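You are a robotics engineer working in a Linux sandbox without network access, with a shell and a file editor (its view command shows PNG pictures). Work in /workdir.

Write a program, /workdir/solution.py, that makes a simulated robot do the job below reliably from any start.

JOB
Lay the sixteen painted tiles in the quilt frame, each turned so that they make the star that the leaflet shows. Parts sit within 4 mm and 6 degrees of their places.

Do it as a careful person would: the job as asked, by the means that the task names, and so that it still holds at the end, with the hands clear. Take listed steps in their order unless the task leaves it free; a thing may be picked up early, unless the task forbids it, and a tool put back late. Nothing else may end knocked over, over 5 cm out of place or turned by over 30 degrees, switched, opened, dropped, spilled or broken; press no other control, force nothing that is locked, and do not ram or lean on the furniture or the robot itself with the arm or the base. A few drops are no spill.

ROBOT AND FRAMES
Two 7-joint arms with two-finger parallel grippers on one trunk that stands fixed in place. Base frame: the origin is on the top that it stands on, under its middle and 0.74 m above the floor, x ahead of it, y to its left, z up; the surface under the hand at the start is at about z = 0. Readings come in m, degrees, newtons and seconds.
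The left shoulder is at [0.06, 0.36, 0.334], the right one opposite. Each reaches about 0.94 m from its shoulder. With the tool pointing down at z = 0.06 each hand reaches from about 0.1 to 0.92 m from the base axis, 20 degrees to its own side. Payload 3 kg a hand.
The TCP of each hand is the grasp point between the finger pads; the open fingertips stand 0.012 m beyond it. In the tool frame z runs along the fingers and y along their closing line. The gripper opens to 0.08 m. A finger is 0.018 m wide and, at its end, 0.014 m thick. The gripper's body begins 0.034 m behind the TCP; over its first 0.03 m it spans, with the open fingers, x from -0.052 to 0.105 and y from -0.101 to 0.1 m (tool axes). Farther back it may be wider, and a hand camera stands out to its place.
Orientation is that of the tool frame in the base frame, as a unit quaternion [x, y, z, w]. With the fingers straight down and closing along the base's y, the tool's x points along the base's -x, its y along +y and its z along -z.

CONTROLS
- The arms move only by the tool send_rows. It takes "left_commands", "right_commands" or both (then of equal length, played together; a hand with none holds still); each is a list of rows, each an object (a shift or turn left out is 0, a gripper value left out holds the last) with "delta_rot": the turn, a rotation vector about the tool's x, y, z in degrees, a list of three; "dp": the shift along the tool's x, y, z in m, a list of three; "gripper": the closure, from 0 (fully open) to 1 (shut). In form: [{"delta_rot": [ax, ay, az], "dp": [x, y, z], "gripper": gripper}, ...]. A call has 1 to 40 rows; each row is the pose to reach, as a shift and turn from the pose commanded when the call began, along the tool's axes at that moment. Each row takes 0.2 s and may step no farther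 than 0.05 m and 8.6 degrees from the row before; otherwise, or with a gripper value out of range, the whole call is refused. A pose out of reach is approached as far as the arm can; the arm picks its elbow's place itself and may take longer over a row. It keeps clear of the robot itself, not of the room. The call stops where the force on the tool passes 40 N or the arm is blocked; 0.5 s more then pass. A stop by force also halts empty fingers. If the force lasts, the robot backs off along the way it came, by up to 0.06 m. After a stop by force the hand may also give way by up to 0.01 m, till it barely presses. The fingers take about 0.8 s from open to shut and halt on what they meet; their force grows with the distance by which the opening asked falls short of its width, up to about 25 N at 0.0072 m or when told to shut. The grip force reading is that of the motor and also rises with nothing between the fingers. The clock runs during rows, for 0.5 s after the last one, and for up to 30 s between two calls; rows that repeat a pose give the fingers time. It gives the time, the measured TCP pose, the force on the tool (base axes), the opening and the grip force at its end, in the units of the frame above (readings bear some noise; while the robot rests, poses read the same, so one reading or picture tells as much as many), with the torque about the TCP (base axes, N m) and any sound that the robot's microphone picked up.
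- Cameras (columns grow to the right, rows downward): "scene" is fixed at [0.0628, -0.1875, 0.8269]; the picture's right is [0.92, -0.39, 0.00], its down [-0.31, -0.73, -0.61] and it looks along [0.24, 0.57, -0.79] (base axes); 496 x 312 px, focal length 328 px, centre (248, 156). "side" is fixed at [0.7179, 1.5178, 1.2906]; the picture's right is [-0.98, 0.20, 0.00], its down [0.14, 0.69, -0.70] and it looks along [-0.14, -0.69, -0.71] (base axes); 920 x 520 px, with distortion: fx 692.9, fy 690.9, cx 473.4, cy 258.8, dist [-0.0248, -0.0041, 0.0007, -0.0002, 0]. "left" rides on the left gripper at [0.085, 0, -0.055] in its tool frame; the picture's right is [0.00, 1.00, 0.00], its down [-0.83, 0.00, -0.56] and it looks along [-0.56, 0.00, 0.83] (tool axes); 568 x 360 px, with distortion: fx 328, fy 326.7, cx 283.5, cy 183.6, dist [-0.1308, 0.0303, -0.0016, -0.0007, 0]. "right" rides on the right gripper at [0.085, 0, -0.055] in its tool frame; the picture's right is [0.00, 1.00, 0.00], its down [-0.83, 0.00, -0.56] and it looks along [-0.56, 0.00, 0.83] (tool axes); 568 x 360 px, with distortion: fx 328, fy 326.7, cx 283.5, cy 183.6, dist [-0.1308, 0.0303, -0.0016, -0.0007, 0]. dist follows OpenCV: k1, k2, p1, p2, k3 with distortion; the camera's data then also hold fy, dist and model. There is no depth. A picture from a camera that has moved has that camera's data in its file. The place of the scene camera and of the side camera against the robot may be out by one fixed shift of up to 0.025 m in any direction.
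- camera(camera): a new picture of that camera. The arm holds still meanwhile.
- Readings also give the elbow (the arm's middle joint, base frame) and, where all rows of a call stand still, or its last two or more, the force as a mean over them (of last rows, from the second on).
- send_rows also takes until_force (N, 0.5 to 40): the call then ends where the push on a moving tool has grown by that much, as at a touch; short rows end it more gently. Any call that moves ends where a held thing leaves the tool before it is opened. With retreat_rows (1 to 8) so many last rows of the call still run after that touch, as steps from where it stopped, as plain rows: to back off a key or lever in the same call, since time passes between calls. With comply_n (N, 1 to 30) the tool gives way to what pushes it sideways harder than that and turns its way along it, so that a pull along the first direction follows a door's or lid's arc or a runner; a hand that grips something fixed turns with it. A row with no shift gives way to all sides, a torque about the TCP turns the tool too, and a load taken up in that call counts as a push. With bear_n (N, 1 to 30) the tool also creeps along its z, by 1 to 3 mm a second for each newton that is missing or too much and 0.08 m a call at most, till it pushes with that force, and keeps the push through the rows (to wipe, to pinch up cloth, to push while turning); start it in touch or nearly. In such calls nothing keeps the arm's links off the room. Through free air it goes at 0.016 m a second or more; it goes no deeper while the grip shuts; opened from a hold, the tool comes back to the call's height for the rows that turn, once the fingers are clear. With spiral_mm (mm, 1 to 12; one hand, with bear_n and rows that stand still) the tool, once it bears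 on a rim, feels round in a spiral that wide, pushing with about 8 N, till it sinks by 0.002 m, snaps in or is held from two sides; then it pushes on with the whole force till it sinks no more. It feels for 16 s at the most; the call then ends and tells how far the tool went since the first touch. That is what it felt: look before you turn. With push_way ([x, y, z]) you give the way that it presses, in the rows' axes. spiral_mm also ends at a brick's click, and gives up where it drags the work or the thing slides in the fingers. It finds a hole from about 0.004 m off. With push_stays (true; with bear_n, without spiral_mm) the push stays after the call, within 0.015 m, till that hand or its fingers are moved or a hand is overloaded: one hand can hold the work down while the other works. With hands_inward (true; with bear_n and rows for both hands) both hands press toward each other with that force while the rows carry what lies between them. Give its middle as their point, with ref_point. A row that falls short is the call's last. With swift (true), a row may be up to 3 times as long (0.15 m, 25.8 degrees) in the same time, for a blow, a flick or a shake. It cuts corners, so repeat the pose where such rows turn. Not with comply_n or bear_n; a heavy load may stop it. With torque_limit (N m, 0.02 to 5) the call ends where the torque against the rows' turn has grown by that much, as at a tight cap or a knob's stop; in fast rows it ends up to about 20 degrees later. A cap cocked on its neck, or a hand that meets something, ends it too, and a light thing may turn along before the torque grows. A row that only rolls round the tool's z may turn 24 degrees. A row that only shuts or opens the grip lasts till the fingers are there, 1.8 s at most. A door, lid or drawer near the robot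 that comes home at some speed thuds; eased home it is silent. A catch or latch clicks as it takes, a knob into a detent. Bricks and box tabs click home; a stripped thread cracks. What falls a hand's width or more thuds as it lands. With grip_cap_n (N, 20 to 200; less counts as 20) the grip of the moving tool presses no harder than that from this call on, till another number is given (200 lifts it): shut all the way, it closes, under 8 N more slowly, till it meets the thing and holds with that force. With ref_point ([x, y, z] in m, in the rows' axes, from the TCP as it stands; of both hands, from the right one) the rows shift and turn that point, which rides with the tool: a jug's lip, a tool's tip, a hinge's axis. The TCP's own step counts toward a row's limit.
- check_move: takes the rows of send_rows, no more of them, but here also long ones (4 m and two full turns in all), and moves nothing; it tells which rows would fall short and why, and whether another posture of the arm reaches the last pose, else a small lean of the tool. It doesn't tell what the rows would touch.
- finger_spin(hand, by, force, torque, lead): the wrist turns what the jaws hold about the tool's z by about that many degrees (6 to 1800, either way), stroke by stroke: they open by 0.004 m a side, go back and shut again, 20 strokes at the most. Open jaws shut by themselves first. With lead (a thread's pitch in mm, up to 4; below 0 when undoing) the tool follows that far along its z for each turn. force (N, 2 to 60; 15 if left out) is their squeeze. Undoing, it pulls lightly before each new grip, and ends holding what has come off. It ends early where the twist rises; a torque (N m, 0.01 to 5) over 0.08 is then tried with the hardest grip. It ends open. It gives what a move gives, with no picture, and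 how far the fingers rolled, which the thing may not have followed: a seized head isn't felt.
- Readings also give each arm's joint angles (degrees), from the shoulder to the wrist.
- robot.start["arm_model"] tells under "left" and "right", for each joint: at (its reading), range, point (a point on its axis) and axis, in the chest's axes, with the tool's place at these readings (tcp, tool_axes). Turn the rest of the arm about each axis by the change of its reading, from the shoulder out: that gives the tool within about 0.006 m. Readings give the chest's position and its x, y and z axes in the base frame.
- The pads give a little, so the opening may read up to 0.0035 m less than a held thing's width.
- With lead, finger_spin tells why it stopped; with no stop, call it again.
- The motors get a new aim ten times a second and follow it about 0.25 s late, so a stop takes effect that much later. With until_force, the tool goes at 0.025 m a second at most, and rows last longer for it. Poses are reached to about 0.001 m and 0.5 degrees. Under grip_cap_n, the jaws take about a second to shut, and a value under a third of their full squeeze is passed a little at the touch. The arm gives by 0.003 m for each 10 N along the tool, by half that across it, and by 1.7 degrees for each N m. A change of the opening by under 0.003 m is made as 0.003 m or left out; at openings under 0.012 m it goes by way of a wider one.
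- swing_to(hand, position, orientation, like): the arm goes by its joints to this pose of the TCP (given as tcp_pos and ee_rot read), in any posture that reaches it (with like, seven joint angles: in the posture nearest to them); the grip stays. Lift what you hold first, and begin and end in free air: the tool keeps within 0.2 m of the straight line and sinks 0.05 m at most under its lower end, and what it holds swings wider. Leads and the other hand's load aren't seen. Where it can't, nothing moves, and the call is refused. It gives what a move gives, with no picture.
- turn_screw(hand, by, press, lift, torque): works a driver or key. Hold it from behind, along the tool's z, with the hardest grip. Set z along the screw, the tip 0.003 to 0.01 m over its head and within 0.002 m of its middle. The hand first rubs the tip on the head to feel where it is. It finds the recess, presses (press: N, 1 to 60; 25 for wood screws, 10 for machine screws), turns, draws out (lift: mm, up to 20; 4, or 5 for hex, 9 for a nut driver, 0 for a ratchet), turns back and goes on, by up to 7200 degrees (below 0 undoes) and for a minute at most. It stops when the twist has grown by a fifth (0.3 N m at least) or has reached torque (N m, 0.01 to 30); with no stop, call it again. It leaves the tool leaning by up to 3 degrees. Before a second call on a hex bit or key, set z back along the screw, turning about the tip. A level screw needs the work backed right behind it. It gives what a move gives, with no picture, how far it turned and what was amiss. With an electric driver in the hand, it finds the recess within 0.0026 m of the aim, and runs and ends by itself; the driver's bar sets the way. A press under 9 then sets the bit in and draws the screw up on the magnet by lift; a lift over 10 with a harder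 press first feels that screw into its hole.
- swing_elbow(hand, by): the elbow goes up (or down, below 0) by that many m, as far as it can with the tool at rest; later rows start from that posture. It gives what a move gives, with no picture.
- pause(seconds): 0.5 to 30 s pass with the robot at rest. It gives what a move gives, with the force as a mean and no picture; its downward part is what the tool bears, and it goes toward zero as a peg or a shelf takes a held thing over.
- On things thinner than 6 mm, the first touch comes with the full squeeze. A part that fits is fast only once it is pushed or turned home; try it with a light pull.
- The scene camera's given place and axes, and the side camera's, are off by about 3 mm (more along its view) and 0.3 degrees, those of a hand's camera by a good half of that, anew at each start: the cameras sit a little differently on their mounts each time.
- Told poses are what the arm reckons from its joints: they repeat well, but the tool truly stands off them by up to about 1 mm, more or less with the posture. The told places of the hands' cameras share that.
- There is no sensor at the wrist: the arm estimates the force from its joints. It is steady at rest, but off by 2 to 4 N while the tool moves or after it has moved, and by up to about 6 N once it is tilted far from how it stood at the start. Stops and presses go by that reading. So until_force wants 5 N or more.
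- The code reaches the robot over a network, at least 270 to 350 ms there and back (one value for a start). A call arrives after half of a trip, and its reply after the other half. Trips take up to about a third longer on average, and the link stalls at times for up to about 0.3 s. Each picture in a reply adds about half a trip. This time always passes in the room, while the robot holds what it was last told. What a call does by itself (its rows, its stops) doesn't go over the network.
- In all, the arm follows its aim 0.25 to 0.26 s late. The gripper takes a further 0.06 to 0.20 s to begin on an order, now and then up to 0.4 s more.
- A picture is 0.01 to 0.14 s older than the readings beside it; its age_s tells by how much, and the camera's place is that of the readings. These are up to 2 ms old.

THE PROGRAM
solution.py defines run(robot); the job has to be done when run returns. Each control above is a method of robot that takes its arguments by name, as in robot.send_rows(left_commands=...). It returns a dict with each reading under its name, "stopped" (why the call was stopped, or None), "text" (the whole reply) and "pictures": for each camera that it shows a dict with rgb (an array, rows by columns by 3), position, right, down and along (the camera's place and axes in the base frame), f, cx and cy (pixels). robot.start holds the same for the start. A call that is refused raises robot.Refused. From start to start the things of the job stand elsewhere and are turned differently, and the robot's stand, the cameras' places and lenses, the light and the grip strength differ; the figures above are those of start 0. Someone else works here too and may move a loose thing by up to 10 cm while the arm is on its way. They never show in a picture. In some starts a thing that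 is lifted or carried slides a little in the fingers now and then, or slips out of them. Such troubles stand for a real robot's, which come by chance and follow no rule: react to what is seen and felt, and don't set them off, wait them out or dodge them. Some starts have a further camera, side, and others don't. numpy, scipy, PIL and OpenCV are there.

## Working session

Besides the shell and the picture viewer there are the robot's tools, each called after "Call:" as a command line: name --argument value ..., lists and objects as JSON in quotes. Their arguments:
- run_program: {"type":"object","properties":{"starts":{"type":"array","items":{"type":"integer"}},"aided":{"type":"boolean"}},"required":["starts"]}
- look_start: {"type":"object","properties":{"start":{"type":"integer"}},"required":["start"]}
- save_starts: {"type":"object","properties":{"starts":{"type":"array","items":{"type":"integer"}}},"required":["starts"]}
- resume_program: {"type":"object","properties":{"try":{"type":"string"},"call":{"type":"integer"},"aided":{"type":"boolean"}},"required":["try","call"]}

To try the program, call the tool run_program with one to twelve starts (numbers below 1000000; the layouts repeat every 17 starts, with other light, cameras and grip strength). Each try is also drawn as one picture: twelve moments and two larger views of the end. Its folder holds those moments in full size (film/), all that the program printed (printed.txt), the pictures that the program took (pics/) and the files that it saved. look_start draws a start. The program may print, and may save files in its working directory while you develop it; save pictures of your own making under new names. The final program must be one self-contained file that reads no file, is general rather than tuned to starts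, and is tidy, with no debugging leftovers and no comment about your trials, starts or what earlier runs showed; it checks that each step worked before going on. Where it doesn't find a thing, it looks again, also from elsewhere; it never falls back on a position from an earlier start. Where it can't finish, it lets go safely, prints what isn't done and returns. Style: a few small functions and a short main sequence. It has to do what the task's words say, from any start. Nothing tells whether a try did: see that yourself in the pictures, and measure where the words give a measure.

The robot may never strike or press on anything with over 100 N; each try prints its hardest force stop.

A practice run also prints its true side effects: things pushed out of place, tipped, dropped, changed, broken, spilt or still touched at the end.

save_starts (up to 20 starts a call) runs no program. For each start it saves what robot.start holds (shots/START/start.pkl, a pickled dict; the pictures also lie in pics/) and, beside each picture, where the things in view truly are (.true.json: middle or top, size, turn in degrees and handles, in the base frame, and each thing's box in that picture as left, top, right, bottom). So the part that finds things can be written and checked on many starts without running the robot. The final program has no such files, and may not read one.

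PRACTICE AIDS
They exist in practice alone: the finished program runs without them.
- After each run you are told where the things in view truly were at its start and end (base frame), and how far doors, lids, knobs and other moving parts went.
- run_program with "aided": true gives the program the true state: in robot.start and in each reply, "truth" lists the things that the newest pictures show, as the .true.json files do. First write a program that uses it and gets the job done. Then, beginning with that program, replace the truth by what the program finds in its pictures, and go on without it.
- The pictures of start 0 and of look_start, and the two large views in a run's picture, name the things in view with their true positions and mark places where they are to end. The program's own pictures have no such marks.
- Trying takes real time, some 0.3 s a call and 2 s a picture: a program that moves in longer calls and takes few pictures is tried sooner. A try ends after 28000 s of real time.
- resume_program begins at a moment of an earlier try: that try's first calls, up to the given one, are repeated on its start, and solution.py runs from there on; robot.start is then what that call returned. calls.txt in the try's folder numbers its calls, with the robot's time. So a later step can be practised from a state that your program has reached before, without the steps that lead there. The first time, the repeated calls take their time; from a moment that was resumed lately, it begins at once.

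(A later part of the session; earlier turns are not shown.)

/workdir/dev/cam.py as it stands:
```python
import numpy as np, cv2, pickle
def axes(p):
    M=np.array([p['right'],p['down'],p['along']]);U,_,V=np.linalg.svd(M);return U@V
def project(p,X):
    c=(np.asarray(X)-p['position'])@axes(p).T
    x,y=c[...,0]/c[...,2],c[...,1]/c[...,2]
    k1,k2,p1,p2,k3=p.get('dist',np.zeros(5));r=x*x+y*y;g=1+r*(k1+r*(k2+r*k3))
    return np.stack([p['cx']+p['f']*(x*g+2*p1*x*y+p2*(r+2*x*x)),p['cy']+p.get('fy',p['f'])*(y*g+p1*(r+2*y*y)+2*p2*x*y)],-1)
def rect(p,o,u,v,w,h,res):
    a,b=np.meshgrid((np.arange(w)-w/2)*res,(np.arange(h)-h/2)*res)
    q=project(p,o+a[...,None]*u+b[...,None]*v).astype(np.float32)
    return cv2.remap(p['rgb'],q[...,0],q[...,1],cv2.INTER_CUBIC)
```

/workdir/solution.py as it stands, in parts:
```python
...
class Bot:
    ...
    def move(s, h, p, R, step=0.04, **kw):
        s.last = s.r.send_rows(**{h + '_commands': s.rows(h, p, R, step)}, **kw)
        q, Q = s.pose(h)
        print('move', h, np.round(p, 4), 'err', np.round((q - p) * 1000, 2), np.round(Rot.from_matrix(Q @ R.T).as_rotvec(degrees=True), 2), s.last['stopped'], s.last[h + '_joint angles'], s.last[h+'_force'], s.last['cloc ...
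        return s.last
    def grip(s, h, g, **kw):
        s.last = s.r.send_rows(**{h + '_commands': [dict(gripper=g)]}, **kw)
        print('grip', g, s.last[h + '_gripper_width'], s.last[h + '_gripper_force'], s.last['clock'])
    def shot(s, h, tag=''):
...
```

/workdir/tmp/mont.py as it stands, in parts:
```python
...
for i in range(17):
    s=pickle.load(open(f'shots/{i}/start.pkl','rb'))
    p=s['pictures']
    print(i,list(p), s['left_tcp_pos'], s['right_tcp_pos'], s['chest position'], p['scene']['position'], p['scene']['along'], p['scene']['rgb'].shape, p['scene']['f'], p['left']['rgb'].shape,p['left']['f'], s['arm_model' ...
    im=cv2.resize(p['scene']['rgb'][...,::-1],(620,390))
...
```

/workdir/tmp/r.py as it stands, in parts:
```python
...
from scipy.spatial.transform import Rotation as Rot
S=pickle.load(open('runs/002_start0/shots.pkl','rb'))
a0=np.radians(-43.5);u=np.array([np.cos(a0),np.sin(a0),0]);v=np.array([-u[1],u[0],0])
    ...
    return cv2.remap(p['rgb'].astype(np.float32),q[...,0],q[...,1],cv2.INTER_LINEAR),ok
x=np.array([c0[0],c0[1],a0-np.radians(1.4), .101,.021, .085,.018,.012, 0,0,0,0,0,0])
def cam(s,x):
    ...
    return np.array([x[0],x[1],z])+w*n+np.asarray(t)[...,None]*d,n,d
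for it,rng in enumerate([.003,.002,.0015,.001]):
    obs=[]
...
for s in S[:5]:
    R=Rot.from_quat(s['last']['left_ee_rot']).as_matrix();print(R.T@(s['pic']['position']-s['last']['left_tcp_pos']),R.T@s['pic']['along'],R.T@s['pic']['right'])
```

View /workdir/tmp/a.png

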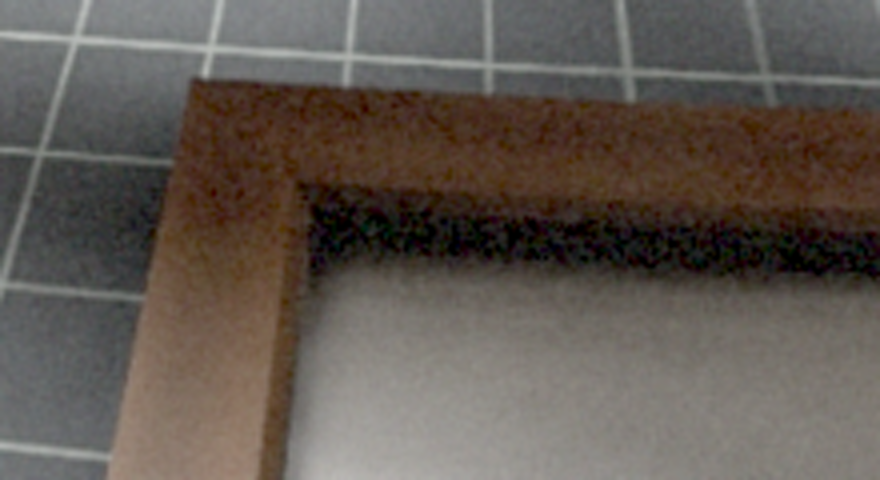

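View /workdir/tmp/b.png

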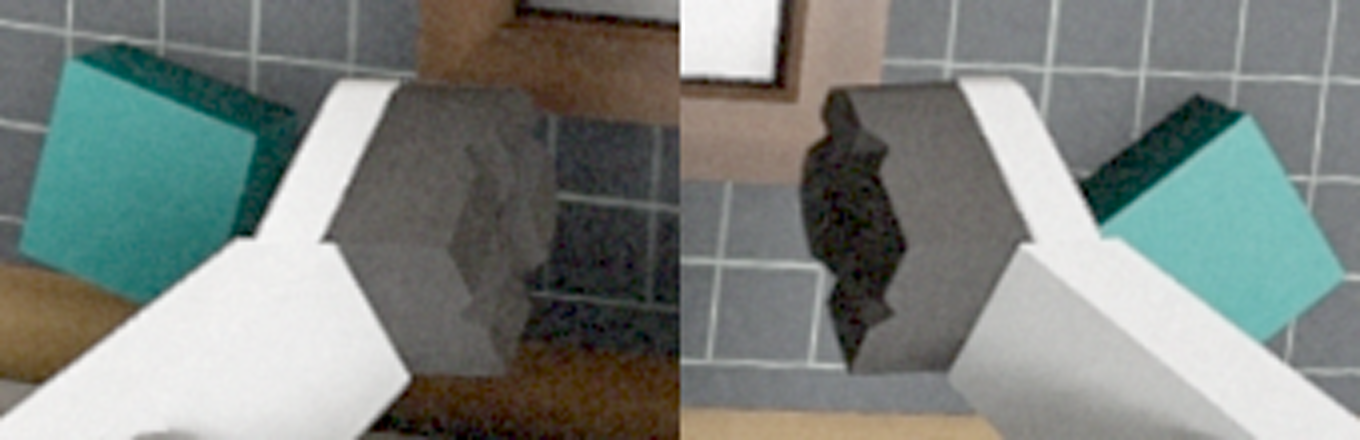

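```bash
cd /workdir; sed -i 's/enumerate(\[.003,.002,.0015,.001\])/enumerate([.003,.002,.002,.002,.0015,.0015,.0015])/; s/.101,.021, .085,.018,.012/.097,.029, .082,.025,.016/' tmp/r.py; sed -i '1a import numpy as np; np.set_printoptions(suppress=True,linewidth=200)' tmp/r.py; python3 tmp/r.py | head -7
cat > dev/base.py <<'E'
import numpy as np, cv2, pickle
from scipy.spatial.transform import Rotation as Rot
np.set_printoptions(suppress=True,linewidth=200)

def down(yaw, pitch=0.0):
    return (Rot.from_euler('z', yaw, degrees=True) * Rot.from_euler('y', 180 + pitch, degrees=True)).as_matrix()

class Bot:
    def __init__(s, robot):
        s.r = robot; s.last = robot.start; s.shots = []; s.cmd={h:s.pose(h) for h in ('left','right')}; s.f=open('log.txt','w')
    def log(s,*a): print(*a,file=s.f,flush=True)
    def pose(s, h):
        return np.array(s.last[h + '_tcp_pos']), Rot.from_quat(s.last[h + '_ee_rot']).as_matrix()
    def rows(s, h, p, R, step=0.04):
        p0, R0 = s.cmd[h]
        dp = R0.T @ (np.array(p) - p0); rv = Rot.from_matrix(R0.T @ R).as_rotvec(degrees=True)
        n = int(max(1, np.ceil(np.linalg.norm(dp) / step), np.ceil(np.linalg.norm(rv) / 8)))
        return [dict(dp=list(dp * k / n), delta_rot=list(rv * k / n)) for k in range(1, n + 1)]
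    def rep(s,h,what):
        q, Q = s.pose(h); p,R=s.cmd[h]
        s.log(what, h[0], np.round(p, 4), 'err', np.round((q - p) * 1000, 2), np.round(Rot.from_matrix(Q @ R.T).as_rotvec(degrees=True), 2), s.last['stopped'], s.last[h+'_force'], s.last[h + '_gripper_width'], s.last['clock'])
    def move(s, h, p, R, step=0.04, **kw):
        s.last = s.r.send_rows(**{h + '_commands': s.rows(h, p, R, step)}, **kw)
        s.cmd[h]=(np.array(p,float),R); s.rep(h,'move')
        if s.last['stopped']: s.cmd[h]=s.pose(h); s.log(s.last['text'][:300])
        return s.last
    def pause(s,h,t=0.5):
        s.last=s.r.pause(seconds=t); s.rep(h,' pause')
    def grip(s, h, g, **kw):
        s.last = s.r.send_rows(**{h + '_commands': [dict(gripper=g)]}, **kw)
        s.rep(h,'grip %.2f %.1f'%(g,s.last[h + '_gripper_force']))
        s.log([ (k,v) for k,v in s.last.items() if not k.startswith(('left_','right_','chest','text','truth','pict','clock','stopped'))])
    def truth(s,i):
        t=s.last['truth'][i]; s.log('   truth',t['centre'],t['yaw'],t['tilt'],t['foot_top_z'])
    def shot(s, h, tag=''):
        r = s.r.camera(camera=h)
        s.shots.append(dict(tag=tag, hand=h, pic=r['pictures'][h], cmd=s.cmd[h], reply={k: v for k, v in r.items() if k != 'pictures'}, last={k: v for k, v in s.last.items() if k != 'pictures'}))
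        return r
    def save(s):
        pickle.dump(s.shots, open('shots.pkl', 'wb'))
E
cat > dev/e2.py <<'E'
def run(robot):
    b = Bot(robot); L='left'
    b.move('right', [0.40, -0.25, 0.33], down(0))
    c = np.array([0.4401, 0.3369, 0.0]); yaw = -45.05
    u = np.array([np.cos(np.radians(yaw)), np.sin(np.radians(yaw)), 0]); v = np.array([-u[1], u[0], 0]); Z=np.array([0,0,1.])
    t=np.array([0.584,0.464,0.024]); ty=148-180
    b.move(L,t+.06*Z,down(ty))
    for k in range(4): b.pause(L)
    b.grip(L,0.3); b.shot(L)
    b.move(L,t+(.012-.007)*Z,down(ty),0.02); b.pause(L); b.pause(L); b.shot(L)
    b.grip(L,1); b.truth(4)
    b.move(L,t+.06*Z,down(ty),0.02); b.pause(L); b.truth(4); b.shot(L)
    b.move(L,c+.07*Z,down(yaw)); b.pause(L); b.truth(4); b.shot(L)
    for z in (.045,.041,.040,.039,.038,.037,.036,.035,.034):
        b.move(L,c+z*Z,down(yaw),.01); b.pause(L); b.truth(4)
        if b.last['left_force'][2]>9: break
    b.shot(L)
    b.move(L,c+.041*Z,down(yaw),.01)
    for d in (u,-u):
        for x in (.059,.061,.062,.063,.064):
            b.move(L,c+.041*Z+x*d,down(yaw),.02); b.pause(L); b.truth(4)
        b.shot(L)
    b.move(L,c+.045*Z+.01*u+.01*v,down(yaw),.02); b.pause(L); b.truth(4)
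    b.grip(L,.44); b.truth(4); b.pause(L); b.truth(4); b.shot(L)
    b.move(L,c+.15*Z,down(yaw)); b.pause(L); b.shot(L)
    b.grip(L,1)
    b.move(L,c-.04*v+.04*Z,down(yaw))
    b.move(L,c-.04*v+.02*Z,down(yaw),.001,until_force=5); b.pause(L); b.pause(L)
    b.move(L,c-.04*v+.06*Z,down(yaw)); b.pause(L); b.pause(L)
    b.move(L,c-.091*u+.055*Z,down(yaw))
    b.move(L,c-.091*u+.03*Z,down(yaw),.001,until_force=5); b.pause(L); b.pause(L)
    b.move(L,c+.15*Z,down(yaw)); b.pause(L); b.shot(L)
    b.save()
E
cat dev/base.py dev/e2.py > solution.py
```

```text
256 [ 440.48  336.76 -784.65   96.49   30.72   82.43   26.93   16.91    0.01    1.48   -0.51   -7.54    1.76   -2.13] -44.957096905631964 0.5215639369208436
259 [ 440.6   336.69 -786.75   96.42   31.48   82.26   28.39   17.93   -0.28    1.28   -1.32   -6.63    1.21   -4.3 ] -45.07770966319921 0.5101526315396119
256 [ 440.51  336.7  -787.29   96.65   31.81   82.24   29.     19.07   -0.12    0.44   -2.35   -3.12    2.18   -5.56] -45.10858787629439 0.42454122976214476
259 [ 440.44  336.77 -789.63   97.05   32.05   82.49   29.32   19.44    0.16   -0.89   -3.75    2.32    3.69   -7.34] -45.24220666111347 0.49456613625391666
260 [ 440.34  336.66 -791.     97.25   32.19   82.47   29.14   20.12    0.99   -1.83   -4.71    6.03    7.01   -7.57] -45.32106007089017 0.4326745804230872
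260 [ 440.23  336.61 -787.9    97.36   32.17   82.28   29.27   20.79    0.98   -2.5    -5.24    8.39    6.03   -4.51] -45.14360536030683 0.30202474698023085
260 [ 440.22  336.62 -787.75   97.37   32.17   82.09   29.51   21.17    0.99   -2.56   -5.31    8.62    5.83   -4.44] -45.13460084157103 0.28975469780294494
```

Call:
run_program --starts '[0]' --aided true

```text
start 0: the program ran to its end; ended at 108 s after 78 calls; force stops 0; side effects: none; picture: runs/003_start0/film.png
truly, at the start (base frame, m): quilt tile middle [0.639, 0.378, 0.016], turned 84.0 degrees; quilt tile middle [0.109, 0.208, 0.016], turned 12.0 degrees; quilt tile middle [0.228, 0.016, 0.016], turned 20.0 degrees; quilt tile middle [0.152, 0.091, 0.016], turned 38.0 degrees; quilt tile middle [0.584, 0.464, 0.016], turned 148.0 degrees; quilt tile middle [0.328, 0.238, 0.016], turned -63.0 degrees; quilt tile middle [0.573, 0.592, 0.016], turned -101.0 degrees; quilt tile middle [0.756, 0.445, 0.016], turned 149.0 degrees; quilt tile middle [0.179, 0.162, 0.016], turned 61.0 degrees; quilt tile middle [0.612, 0.534, 0.016], turned 158.0 degrees; quilt tile middle [0.337, 0.012, 0.014], turned 172.0 degrees; quilt tile middle [0.385, 0.502, 0.015], turned -151.0 degrees; quilt tile middle [0.419, 0.141, 0.016], turned -59.0 degrees; quilt tile middle [0.674, 0.589, 0.016], turned 173.0 degrees; quilt tile middle [0.591, 0.686, 0.016], turned -25.0 degrees; quilt tile middle [0.283, 0.378, 0.016], turned -50.0 degrees
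truly, at the end (base frame, m): quilt tile middle [0.639, 0.378, 0.016], turned 84.0 degrees; quilt tile middle [0.109, 0.208, 0.016], turned 12.0 degrees; quilt tile middle [0.228, 0.016, 0.016], turned 20.0 degrees; quilt tile middle [0.152, 0.091, 0.016], turned 38.0 degrees; quilt tile middle [0.454, 0.337, 0.028], turned 136.0 degrees; quilt tile middle [0.328, 0.238, 0.016], turned -63.0 degrees; quilt tile middle [0.573, 0.592, 0.016], turned -101.0 degrees; quilt tile middle [0.756, 0.445, 0.016], turned 149.0 degrees; quilt tile middle [0.179, 0.162, 0.016], turned 61.0 degrees; quilt tile middle [0.612, 0.534, 0.016], turned 158.0 degrees; quilt tile middle [0.338, 0.012, 0.014], turned 172.0 degrees; quilt tile middle [0.385, 0.502, 0.015], turned -151.0 degrees; quilt tile middle [0.419, 0.141, 0.016], turned -59.0 degrees; quilt tile middle [0.674, 0.589, 0.016], turned 173.0 degrees; quilt tile middle [0.591, 0.686, 0.016], turned -25.0 degrees; quilt tile middle [0.283, 0.378, 0.016], turned -50.0 degrees
```

```bash
cd /workdir; cat runs/003*/log.txt | cut -c1-260 | grep -v '^\[\]'
```

```text
move r [ 0.4  -0.25  0.33] err [ 1.  -0.2  0.1] [0. 0. 0.] None [1.0, 1.4, 0.0] 0.0801 3.5
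move l [0.584 0.464 0.084] err [ 0.3 -0.3  0.9] [-0.08  0.14 -0.27] None [-0.3, 0.9, 0.6] 0.0801 5.5
 pause l [0.584 0.464 0.084] err [ 0.2  0.2 -0.1] [-0.11  0.03 -0.16] None [-0.9, 0.5, 0.2] 0.0801 6.9
 pause l [0.584 0.464 0.084] err [ 0.2  0.2 -0.2] [-0.11  0.03 -0.16] None [-1.0, 0.4, 0.2] 0.0801 8.3
 pause l [0.584 0.464 0.084] err [ 0.2  0.2 -0.2] [-0.11  0.03 -0.16] None [-0.9, 0.7, 0.3] 0.0801 9.7
 pause l [0.584 0.464 0.084] err [ 0.2  0.2 -0.2] [-0.11  0.03 -0.16] None [-1.0, 0.4, 0.2] 0.0801 11.0
grip 0.30 0.1 l [0.584 0.464 0.084] err [ 0.2  0.2 -0.2] [-0.11  0.03 -0.16] None [-0.9, 0.5, 0.3] 0.056 12.5
[("left joints allow a turn about the tool's z of", [210.0, -200.0])]
move l [0.584 0.464 0.029] err [ 0.7 -0.1  0.1] [-0.11  0.03 -0.16] None [0.6, 0.8, 1.1] 0.056 14.6
 pause l [0.584 0.464 0.029] err [ 0.4 -0.1  0. ] [-0.11  0.03 -0.16] None [1.1, 0.5, 1.7] 0.056 16.0
 pause l [0.584 0.464 0.029] err [ 0.4 -0.1 -0.1] [-0.11  0.03 -0.16] None [1.2, 0.4, 1.6] 0.056 17.4
grip 1.00 24.5 l [0.584 0.464 0.029] err [ 0.4 -0.1 -0.1] [-0.11  0.03 -0.16] None [1.2, 0.4, 1.6] 0.0392 19.5
[("left joints allow a turn about the tool's z of", [210.0, -200.0])]
   truth [0.584, 0.464, 0.016] 148.0 0 [0.008, 0.024]
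move l [0.584 0.464 0.084] err [0.  0.1 0.6] [-0.11  0.03 -0.16] None [0.0, 0.4, -0.6] 0.0392 21.0
 pause l [0.584 0.464 0.084] err [0.1 0.1 0.3] [-0.11  0.03 -0.16] None [0.1, 0.4, -0.5] 0.0392 22.3
   truth [0.584, 0.464, 0.071] 148.0 0 [0.063, 0.079]
move l [0.4401 0.3369 0.07  ] err [0.  0.7 0.2] [0.04 0.11 0.02] None [0.3, 0.9, -0.7] 0.0392 25.0
 pause l [0.4401 0.3369 0.07  ] err [0.1 0.8 0.1] [0.04 0.11 0.13] None [0.2, 0.8, -1.0] 0.0392 26.4
   truth [0.44, 0.338, 0.058] 135.0 0 [0.049, 0.066]
move l [0.4401 0.3369 0.045 ] err [-0.1  0.4 -0.3] [0.04 0.11 0.13] None [-1.2, 0.9, -0.9] 0.0392 28.5
 pause l [0.4401 0.3369 0.045 ] err [ 0.   0.4 -0.2] [0.04 0.11 0.13] None [-1.2, 1.0, -1.1] 0.0392 29.9
   truth [0.44, 0.337, 0.032] 135.0 0 [0.024, 0.04]
move l [0.4401 0.3369 0.041 ] err [0.5 0.2 0.2] [0.04 0.11 0.02] None [0.1, 0.8, 1.0] 0.0392 31.0
 pause l [0.4401 0.3369 0.041 ] err [0.3 0.3 0.1] [0.04 0.11 0.13] None [-0.1, 1.0, 1.1] 0.0392 32.4
   truth [0.44, 0.337, 0.028] 135.0 0 [0.02, 0.037]
move l [0.4401 0.3369 0.04  ] err [0.4 0.4 0.7] [0.04 0.11 0.13] None [0.0, 1.3, 2.8] 0.0392 33.5
 pause l [0.4401 0.3369 0.04  ] err [0.4 0.4 0.7] [0.04 0.11 0.13] None [0.8, 1.2, 3.4] 0.0392 34.9
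   truth [0.44, 0.337, 0.028] 135.0 0 [0.02, 0.036]
move l [0.4401 0.3369 0.039 ] err [0.4 0.4 1.7] [0.04 0.11 0.02] None [0.4, 1.2, 5.1] 0.0392 36.0
 pause l [0.4401 0.3369 0.039 ] err [0.4 0.3 1.7] [0.04 0.11 0.13] None [1.0, 0.9, 3.8] 0.0392 37.4
   truth [0.44, 0.337, 0.028] 135.0 0 [0.02, 0.036]
move l [0.4401 0.3369 0.038 ] err [0.6 0.3 2.7] [0.04 0.11 0.13] None [1.2, 1.1, 5.3] 0.0392 38.5
 pause l [0.4401 0.3369 0.038 ] err [0.8 0.3 2.7] [0.04 0.11 0.02] None [-0.2, 1.5, 7.0] 0.0392 39.8
   truth [0.44, 0.337, 0.028] 135.0 0 [0.02, 0.036]
move l [0.4401 0.3369 0.037 ] err [1.1 0.4 3.6] [0.   0.   0.02] None [-2.3, 0.5, 9.7] 0.0392 40.9
 pause l [0.4401 0.3369 0.037 ] err [1.4 0.2 3.6] [ 0.11 -0.04  0.02] None [-1.0, 0.7, 10.1] 0.0392 42.3
   truth [0.441, 0.337, 0.028] 135.0 0 [0.02, 0.036]
move l [0.4401 0.3369 0.041 ] err [ 0.   0.4 -0.3] [0.04 0.11 0.02] None [-0.2, 0.4, 2.0] 0.0392 44.2
move l [0.4818 0.2951 0.041 ] err [-0.18  0.06  0.5 ] [-0.04 -0.11  0.02] None [-1.1, 1.1, -0.1] 0.0392 45.6
 pause l [0.4818 0.2951 0.041 ] err [-0.38  0.16  0.3 ] [-0.04 -0.11  0.02] None [-0.9, 1.2, -0.1] 0.0392 47.0
   truth [0.481, 0.295, 0.029] 135.0 0 [0.021, 0.037]
move l [0.4832 0.2937 0.041 ] err [0.2  0.67 0.2 ] [-0.04 -0.11  0.02] None [-0.3, 0.4, 0.5] 0.0392 48.2
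 pause l [0.4832 0.2937 0.041 ] err [0.2  0.67 0.3 ] [-0.04 -0.11  0.02] None [-0.3, 0.5, 0.4] 0.0392 49.5
   truth [0.483, 0.295, 0.029] 135.0 0 [0.021, 0.037]
move l [0.4839 0.293  0.041 ] err [-0.1   0.18  0.1 ] [-0.04 -0.11  0.13] None [-0.3, 1.8, 0.6] 0.0392 50.6
 pause l [0.4839 0.293  0.041 ] err [-0.1   0.18  0.1 ] [-0.04 -0.11  0.13] None [-0.7, 2.0, 0.5] 0.0392 51.9
   truth [0.483, 0.293, 0.029] 135.0 0 [0.021, 0.037]
move l [0.4846 0.2923 0.041 ] err [-0.71  0.89  0.1 ] [ 0.11 -0.04  0.13] None [-2.6, 2.7, 1.3] 0.0392 53.0
 pause l [0.4846 0.2923 0.041 ] err [-0.61  0.99  0.  ] [ 0.11 -0.04  0.13] None [-2.3, 2.9, 1.3] 0.0392 54.5
   truth [0.484, 0.293, 0.029] 135.0 0 [0.021, 0.037]
move l [0.4853 0.2916 0.041 ] err [-1.02  1.29  0.2 ] [0.15 0.06 0.13] None [-4.2, 5.4, 2.9] 0.0392 55.5
 pause l [0.4853 0.2916 0.041 ] err [-1.02  1.49 -0.1 ] [0.15 0.06 0.13] None [-3.8, 5.5, 2.4] 0.0392 56.9
   truth [0.484, 0.293, 0.029] 135.0 0 [0.021, 0.037]
move l [0.3984 0.3787 0.041 ] err [0.08 0.64 0.3 ] [-0.09 -0.21  0.13] None [-0.3, -0.2, -0.5] 0.0392 59.8
 pause l [0.3984 0.3787 0.041 ] err [0.18 0.24 0.1 ] [-0.04 -0.11  0.02] None [-0.3, 0.0, -0.6] 0.0392 61.2
   truth [0.398, 0.379, 0.029] 135.0 0 [0.021, 0.037]
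move l [0.397  0.3801 0.041 ] err [0.8  0.03 0.1 ] [-0.19 -0.17  0.13] None [1.4, -1.4, 0.0] 0.0392 62.4
 pause l [0.397  0.3801 0.041 ] err [0.8  0.13 0.1 ] [-0.19 -0.17  0.13] None [1.9, -1.3, 0.0] 0.0392 63.8
   truth [0.397, 0.38, 0.029] 135.0 0 [0.021, 0.037]
move l [0.3963 0.3808 0.041 ] err [ 1.5  -0.58  0.1 ] [-0.13 -0.32  0.13] None [3.5, -1.7, -0.4] 0.0392 64.8
 pause l [0.3963 0.3808 0.041 ] err [ 1.5  -0.58  0.1 ] [-0.09 -0.21  0.13] None [3.4, -1.8, -0.4] 0.0392 66.2
   truth [0.397, 0.38, 0.029] 135.0 1 [0.021, 0.037]
move l [0.3956 0.3815 0.041 ] err [ 1.61 -0.69  0.4 ] [-0.13 -0.32  0.02] None [3.7, -4.1, 1.0] 0.0392 67.3
 pause l [0.3956 0.3815 0.041 ] err [ 1.61 -0.69  0.3 ] [-0.13 -0.32  0.02] None [3.7, -4.4, 1.1] 0.0392 68.7
   truth [0.397, 0.381, 0.029] 135.0 1 [0.021, 0.038]
move l [0.3949 0.3822 0.041 ] err [ 1.82 -0.49  0.4 ] [-0.09 -0.21  0.02] None [3.5, -3.7, 2.5] 0.0392 69.7
 pause l [0.3949 0.3822 0.041 ] err [ 1.02 -0.49  0.4 ] [-0.13 -0.32  0.02] None [4.3, -3.2, -0.2] 0.0392 71.1
   truth [0.396, 0.382, 0.029] 135.0 1 [0.021, 0.038]
move l [0.4542 0.3369 0.045 ] err [ 0.86 -0.19 -0.2 ] [-0.04 -0.11  0.02] None [0.0, 1.3, -0.1] 0.0392 73.5
 pause l [0.4542 0.3369 0.045 ] err [ 0.46  0.01 -0.3 ] [-0.04 -0.11  0.02] None [0.0, 1.4, -0.3] 0.0392 74.8
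   truth [0.454, 0.337, 0.032] 135.0 0 [0.024, 0.041]
grip 0.44 0.0 l [0.4542 0.3369 0.045 ] err [ 0.56  0.01 -0.3 ] [-0.04 -0.11  0.02] None [0.0, 1.3, -0.1] 0.0454 76.1
[("left joints allow a turn about the tool's z of", [220.0, -210.0])]
   truth [0.454, 0.337, 0.028] 136.0 0 [0.02, 0.036]
 pause l [0.4542 0.3369 0.045 ] err [ 0.46  0.01 -0.3 ] [-0.04 -0.11  0.02] None [0.0, 1.4, -0.2] 0.0454 77.5
   truth [0.454, 0.337, 0.028] 136.0 0 [0.02, 0.036]
move l [0.4401 0.3369 0.15  ] err [ 1.2  0.4 -0.2] [-0.04 -0.11  0.02] None [0.0, 0.2, -0.6] 0.0454 80.3
 pause l [0.4401 0.3369 0.15  ] err [ 1.2  0.4 -0.1] [-0.19 -0.17  0.02] None [-0.1, 0.1, -0.5] 0.0454 81.6
grip 1.00 17.3 l [0.4401 0.3369 0.15  ] err [ 1.2  0.4 -0.2] [-0.19 -0.17  0.02] None [0.0, 0.1, -0.5] 0.0 84.4
[("left joints allow a turn about the tool's z of", [170.0, -170.0])]
move l [0.4118 0.3086 0.04  ] err [1.01 0.16 0.3 ] [ 0.06 -0.15  0.02] None [0.0, 0.2, -0.2] 0.0 85.9
move l [0.4118 0.3086 0.02  ] err [ 1.31  0.56 12.6 ] [-0.04 -0.11  0.02] stopped in row 11 (left hand): the force on the tool changed by as much as was asked; the commanded pose now lies on the row's line, as far along as the tool got [0.1, 1.0, 1.0] 0.0 89.0
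clock: 89.0
left_tcp_pos: [0.4131, 0.3092, 0.0326]
left_ee_rot: [0.383, 0.924, 0.0, 0.001]
left_force: [0.1, 1.0, 1.0]
left_moment: [-0.03, 0.0, -0.18]
left_gripper_width: 0.0
left_gripper_force: 17.2
left_joint angles: [-1.2, 15.4, 4.7, 160.7, -18.7, 4.0, -23.0]
left_elbow: [0.224, 0.357, 0.6171]
r
 pause l [0.4131 0.3092 0.0326] err [0. 0. 0.] [0. 0. 0.] None [-0.2, 0.7, 0.7] 0.0 90.4
 pause l [0.4131 0.3092 0.0326] err [ 0.  -0.1  0. ] [0. 0. 0.] None [-0.1, 0.7, 0.8] 0.0 91.8
move l [0.4118 0.3086 0.06  ] err [-1.19 -0.04 -0.1 ] [-0.04 -0.11  0.02] None [0.7, -0.3, -0.4] 0.0 92.8
 pause l [0.4118 0.3086 0.06  ] err [-0.89 -0.24 -0.2 ] [-0.04 -0.11  0.02] None [0.5, -0.6, -0.5] 0.0 94.3
 pause l [0.4118 0.3086 0.06  ] err [-0.89 -0.24 -0.2 ] [-0.04 -0.11  0.02] None [0.7, -0.4, -0.4] 0.0 95.7
move l [0.3758 0.4013 0.055 ] err [-0.81 -0.2  -0.5 ] [-0.3  -0.12  0.02] None [-0.8, 0.0, 1.2] 0.0 97.2
move l [0.3758 0.4013 0.03  ] err [ 0.29 -1.   12.4 ] [-0.04 -0.11  0.02] stopped in row 16 (left hand): the force on the tool changed by as much as was asked; the commanded pose now lies on the row's line, as far along as the tool got [-0.3, 0.2, 1.2] 0.0 101
clock: 101.4
left_tcp_pos: [0.3761, 0.4003, 0.0424]
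left_ee_rot: [0.383, 0.924, 0.0, 0.001]
left_force: [-0.3, 0.2, 1.2]
left_moment: [0.04, 0.01, -0.15]
left_gripper_width: 0.0
left_gripper_force: 17.4
left_joint angles: [-15.7, 10.3, 3.6, 167.8, -17.2, 1.9, -40.0]
left_elbow: [0.1942, 0.3918, 0.63
 pause l [0.3761 0.4003 0.0424] err [0. 0. 0.] [0. 0. 0.] None [-0.2, 0.0, 1.2] 0.0 102.8
 pause l [0.3761 0.4003 0.0424] err [0. 0. 0.] [0. 0. 0.] None [-0.1, 0.4, 1.1] 0.0 104.2
move l [0.4401 0.3369 0.15  ] err [-0.2  0.4 -0.2] [0.13 0.32 0.13] None [-1.5, -0.4, -0.1] 0.0 106.0
 pause l [0.4401 0.3369 0.15  ] err [-0.3  0.2 -0.2] [0.13 0.32 0.13] None [-1.0, -0.6, -0.2] 0.0 107.4
```

Call:
save_starts --starts '[17,19,24,41,58,36,53,22,32,28,100,101,102,103,104,105,106,107,108,109]'

```text
shots/17: start.pkl, pics/000_scene.true.json, pics/000_right.true.json, pics/000_left.true.json, pics/000_side.true.json
shots/19: start.pkl, pics/000_scene.true.json, pics/000_right.true.json, pics/000_left.true.json, pics/000_side.true.json
shots/24: start.pkl, pics/000_scene.true.json, pics/000_right.true.json, pics/000_left.true.json, pics/000_side.true.json
shots/41: start.pkl, pics/000_scene.true.json, pics/000_right.true.json, pics/000_left.true.json, pics/000_side.true.json
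shots/58: start.pkl, pics/000_scene.true.json, pics/000_right.true.json, pics/000_left.true.json, pics/000_side.true.json
shots/36: start.pkl, pics/000_scene.true.json, pics/000_right.true.json, pics/000_left.true.json, pics/000_side.true.json
shots/53: start.pkl, pics/000_scene.true.json, pics/000_right.true.json, pics/000_left.true.json, pics/000_side.true.json
shots/22: start.pkl, pics/000_scene.true.json, pics/000_right.true.json, pics/000_left.true.json, pics/000_side.true.json
shots/32: start.pkl, pics/000_scene.true.json, pics/000_right.true.json, pics/000_left.true.json, pics/000_side.true.json
shots/28: start.pkl, pics/000_scene.true.json, pics/000_right.true.json, pics/000_left.true.json, pics/000_side.true.json
shots/100: start.pkl, pics/000_scene.true.json, pics/000_right.true.json, pics/000_left.true.json, pics/000_side.true.json
shots/101: start.pkl, pics/000_scene.true.json, pics/000_right.true.json, pics/000_left.true.json, pics/000_side.true.json
shots/102: start.pkl, pics/000_scene.true.json, pics/000_right.true.json, pics/000_left.true.json, pics/000_side.true.json
shots/103: start.pkl, pics/000_scene.true.json, pics/000_right.true.json, pics/000_left.true.json, pics/000_side.true.json
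shots/104: start.pkl, pics/000_scene.true.json, pics/000_right.true.json, pics/000_left.true.json, pics/000_side.true.json
shots/105: start.pkl, pics/000_scene.true.json, pics/000_right.true.json, pics/000_left.true.json, pics/000_side.true.json
shots/106: start.pkl, pics/000_scene.true.json, pics/000_right.true.json, pics/000_left.true.json, pics/000_side.true.json
shots/107: start.pkl, pics/000_scene.true.json, pics/000_right.true.json, pics/000_left.true.json, pics/000_side.true.json
shots/108: start.pkl, pics/000_scene.true.json, pics/000_right.true.json, pics/000_left.true.json, pics/000_side.true.json
shots/109: start.pkl, pics/000_scene.true.json, pics/000_right.true.json, pics/000_left.true.json, pics/000_side.true.json
```

```bash
cd /workdir; cat > tmp/r2.py <<'E'
import sys,os,json; sys.path.insert(0,'dev')
from cam import *
ids=sorted(map(int,os.listdir('shots')),key=lambda i:(i%17,i))
for i in ids:
    s=pickle.load(open(f'shots/{i}/start.pkl','rb'))
    T=json.load(open(f'shots/{i}/pics/000_scene.true.json'))['things']
    l=s['pictures']['left']
    if i%17 in (0,2,7,15): print(i%17,i,len(T),np.round(np.mean([t['centre'] for t in T],0),3),{tuple(t['size']) for t in T},'side' in s['pictures'],s['pictures']['scene']['position'],s['right_tcp_pos'],l['f'],l['cx'],l['dist'][0])
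I=[]
for i in (0,2,5,7,11,15):
    s=pickle.load(open(f'shots/{i}/start.pkl','rb'))
    for c in ('scene','side'):
        im=rect(s['pictures'][c],np.array([.4,.3,0.02]),np.array([0,-1,0.]),np.array([-1,0,0.]),440,440,.0025)[...,::-1].copy()
        cv2.putText(im,f'{i} {c}',(5,25),0,.8,(0,0,255),2)
        for x,y in[(0,0),(.06,.36),(.44,.337)]: cv2.circle(im,(int(220-(y-.3)/.0025),int(220-(x-.4)/.0025)),3,(255,0,255),-1)
        I.append(im)
cv2.imwrite('tmp/b.png',np.vstack([np.hstack(I[k*4:k*4+4]) for k in range(3)]))
E
python3 tmp/r2.py
```

```text
0 0 16 [0.428 0.34  0.016] {(0.04, 0.04, 0.016)} True [ 0.0628 -0.1875  0.8269] [0.5797, 0.0633, 0.2884] 328.0 283.5 -0.1308
0 17 16 [0.428 0.34  0.016] {(0.04, 0.04, 0.016)} True [0.6389 0.968  0.7773] [0.4848, 0.006, 0.2565] 328.0 283.5 -0.1308
0 102 16 [0.428 0.34  0.016] {(0.04, 0.04, 0.016)} True [0.491  1.0895 0.6554] [0.5541, 0.0788, 0.3388] 328.0 283.5 -0.1308
2 2 16 [0.535 0.409 0.015] {(0.04, 0.04, 0.016)} True [0.6133 1.0303 0.7816] [0.5846, 0.0518, 0.2618] 328.0 283.5 -0.1308
2 19 16 [0.535 0.409 0.015] {(0.04, 0.04, 0.016)} True [0.852  1.0427 0.6818] [0.4759, 0.0944, 0.258] 328.0 283.5 -0.1308
2 36 16 [0.535 0.409 0.015] {(0.04, 0.04, 0.016)} True [0.7044 1.1169 0.6516] [0.5826, 0.037, 0.3293] 328.0 283.5 -0.1308
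2 53 16 [0.535 0.409 0.015] {(0.04, 0.04, 0.016)} True [0.8372 1.0497 0.6714] [0.5618, 0.1054, 0.2486] 328.0 283.5 -0.1308
2 104 16 [0.535 0.409 0.015] {(0.04, 0.04, 0.016)} True [0.6096 1.0853 0.717 ] [0.5421, 0.1007, 0.2714] 328.0 283.5 -0.1308
7 7 16 [0.411 0.415 0.014] {(0.04, 0.04, 0.016)} True [0.6192 1.0579 0.667 ] [0.5576, 0.0445, 0.3204] 328.0 283.5 -0.1308
7 24 16 [0.411 0.415 0.014] {(0.04, 0.04, 0.016)} True [0.4281 1.1013 0.6795] [0.4771, 0.0892, 0.2716] 328.0 283.5 -0.1308
7 41 16 [0.411 0.415 0.014] {(0.04, 0.04, 0.016)} True [1.051  0.4379 0.7793] [0.5704, 0.1051, 0.3473] 328.0 283.5 -0.1308
7 58 16 [0.411 0.415 0.014] {(0.04, 0.04, 0.016)} True [1.217  0.0606 1.0366] [0.5172, 0.048, 0.3504] 328.0 283.5 -0.1308
7 109 16 [0.411 0.415 0.014] {(0.04, 0.04, 0.016)} True [0.8124 1.6654 1.0787] [0.564, 0.1111, 0.2798] 328.0 283.5 -0.1308
15 15 16 [0.473 0.337 0.014] {(0.04, 0.04, 0.016)} True [0.7663 1.0092 0.6426] [0.5378, 0.0991, 0.3469] 328.0 283.5 -0.1308
15 32 16 [0.473 0.337 0.014] {(0.04, 0.04, 0.016)} True [0.7336 1.3496 0.8175] [0.5077, 0.079, 0.3545] 328.0 283.5 -0.1308
15 100 16 [0.473 0.337 0.014] {(0.04, 0.04, 0.016)} True [0.9375 0.6629 0.8371] [0.5264, 0.0102, 0.3037] 328.0 283.5 -0.1308
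```

View /workdir/tmp/b.png

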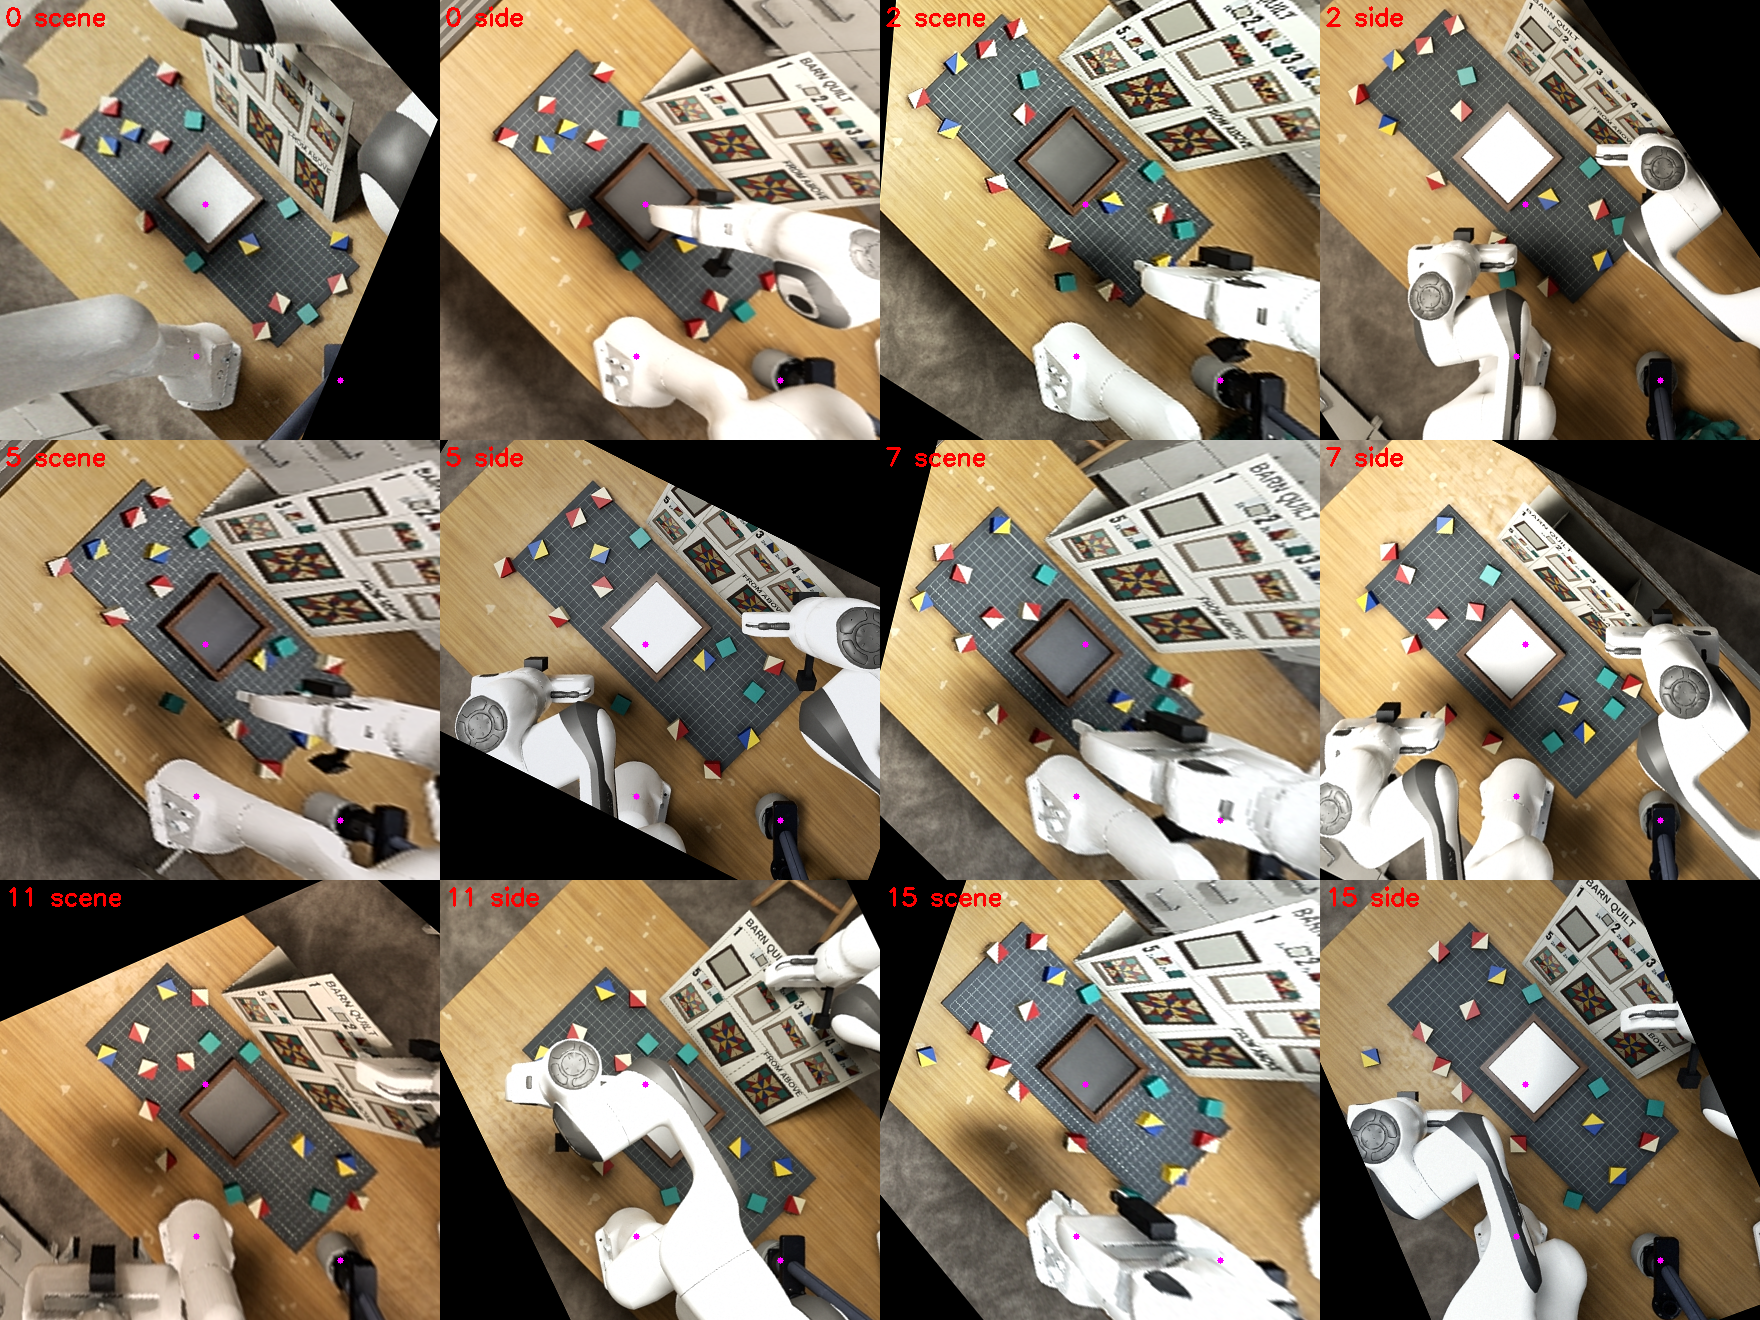

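```bash
cd /workdir
cat > tmp/r3.py <<'E'
import sys,os,json; sys.path.insert(0,'dev')
from cam import *
np.set_printoptions(suppress=True,linewidth=200,precision=2)
K='trrtrbbrrbbrtrrt'
D={}
for i in sorted(map(int,os.listdir('shots'))):
    s=pickle.load(open(f'shots/{i}/start.pkl','rb'))
    T=json.load(open(f'shots/{i}/pics/000_scene.true.json'))['things']
    for c in('left','right'):
      p=s['pictures'][c];im=cv2.GaussianBlur(p['rgb'].astype(np.float32)/255,(0,0),1);hsv=cv2.cvtColor(im,cv2.COLOR_RGB2HSV)
      for k,t in zip(K,T):
        if t['tilt']>2 or (c=='right'): continue
        for j in range(4):
            a=np.radians(t['yaw']+45+90*j)
            X=np.array(t['centre'])+[.013*np.cos(a),.013*np.sin(a),.008]
            if (X-p['position'])@p['along']<.75*np.linalg.norm(X-p['position']):continue
            q=project(p,X)
            if 5<q[0]<560 and 5<q[1]<260:
                h=hsv[int(q[1]),int(q[0])].copy(); h[0]=(h[0]+60)%360-60
                D.setdefault((k,j),[]).append(h)
for k in sorted(D):
    print(k,len(D[k]),*np.percentile(D[k],[0,3,50,97,100],axis=0).T)
s=pickle.load(open('runs/002_start0/shots.pkl','rb'))
def ray(p,q):
    x=cv2.undistortPoints(np.array([[q]],float),np.array([[p['f'],0,p['cx']],[0,p['fy'],p['cy']],[0,0,1]]),p['dist'])[0,0]
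    return axes(p).T@[x[0],x[1],1]
p=s[1]['pic']
def at(q,z):
    r=ray(p,(567.5-q[0]/2.5,359.5-q[1]/2.5));return p['position']+r*(z-p['position'][2])/r[2]
A,B=at((349,712),.002),at((1381,740),.002);print(A*1000,B*1000,np.linalg.norm(A-B))
v=(A-B)/np.linalg.norm(A-B);u=np.cross(v,[0,0,1]);I=[]
for ang in(55,60,65):
  up=u*np.cos(np.radians(ang))+np.array([0,0,np.sin(np.radians(ang))])
  I.append(rect(p,(A+B)/2+.14*up,-v,-up,500,340,.001)[...,::-1])
cv2.imwrite('tmp/a.png',np.hstack(I))
E
python3 tmp/r3.py
```

```text
('b', 0) 44 [215.64 215.68 219.31 222.09 224.61] [0.39 0.47 0.59 0.69 0.7 ] [0.65 0.69 0.84 0.91 0.92]
('b', 1) 45 [ 54.17  56.6   77.3  219.7  224.21] [0.07 0.08 0.31 0.56 0.68] [0.59 0.61 0.81 0.97 0.99]
('b', 2) 44 [52.12 52.94 57.69 62.75 63.16] [0.34 0.38 0.53 0.65 0.67] [0.91 0.92 0.99 1.   1.  ]
('b', 3) 44 [ 53.75  57.17  83.58 220.85 224.77] [0.09 0.1  0.3  0.57 0.62] [0.66 0.66 0.8  0.99 0.99]
('r', 0) 100 [-5.57 -5.02 -0.96  2.52  3.86] [0.44 0.46 0.63 0.72 0.81] [0.54 0.71 0.88 0.97 0.99]
('r', 1) 102 [-4.21 -3.16  3.8  44.12 57.35] [0.01 0.05 0.33 0.63 0.7 ] [0.54 0.76 0.91 1.   1.  ]
('r', 2) 100 [-57.85  31.15  59.71 174.58 227.38] [0.   0.   0.05 0.16 0.18] [0.73 0.87 0.99 1.   1.  ]
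('r', 3) 98 [-5.91 -3.42  3.6  46.01 57.52] [0.02 0.07 0.35 0.62 0.7 ] [0.62 0.71 0.9  1.   1.  ]
('t', 0) 35 [168.99 170.93 176.77 181.04 182.14] [0.47 0.48 0.58 0.67 0.68] [0.63 0.66 0.77 0.87 0.92]
('t', 1) 36 [169.02 170.91 176.96 181.02 182.45] [0.49 0.52 0.62 0.67 0.68] [0.62 0.68 0.77 0.86 0.93]
('t', 2) 32 [168.89 170.77 176.83 181.04 181.96] [0.51 0.52 0.6  0.68 0.68] [0.61 0.71 0.77 0.87 0.93]
('t', 3) 37 [153.26 169.13 176.68 181.03 182.14] [0.31 0.45 0.56 0.67 0.7 ] [0.54 0.59 0.77 0.87 0.93]
[685.46 330.73   2.  ] [391.56  20.89   2.  ] 0.42705991880048483
```

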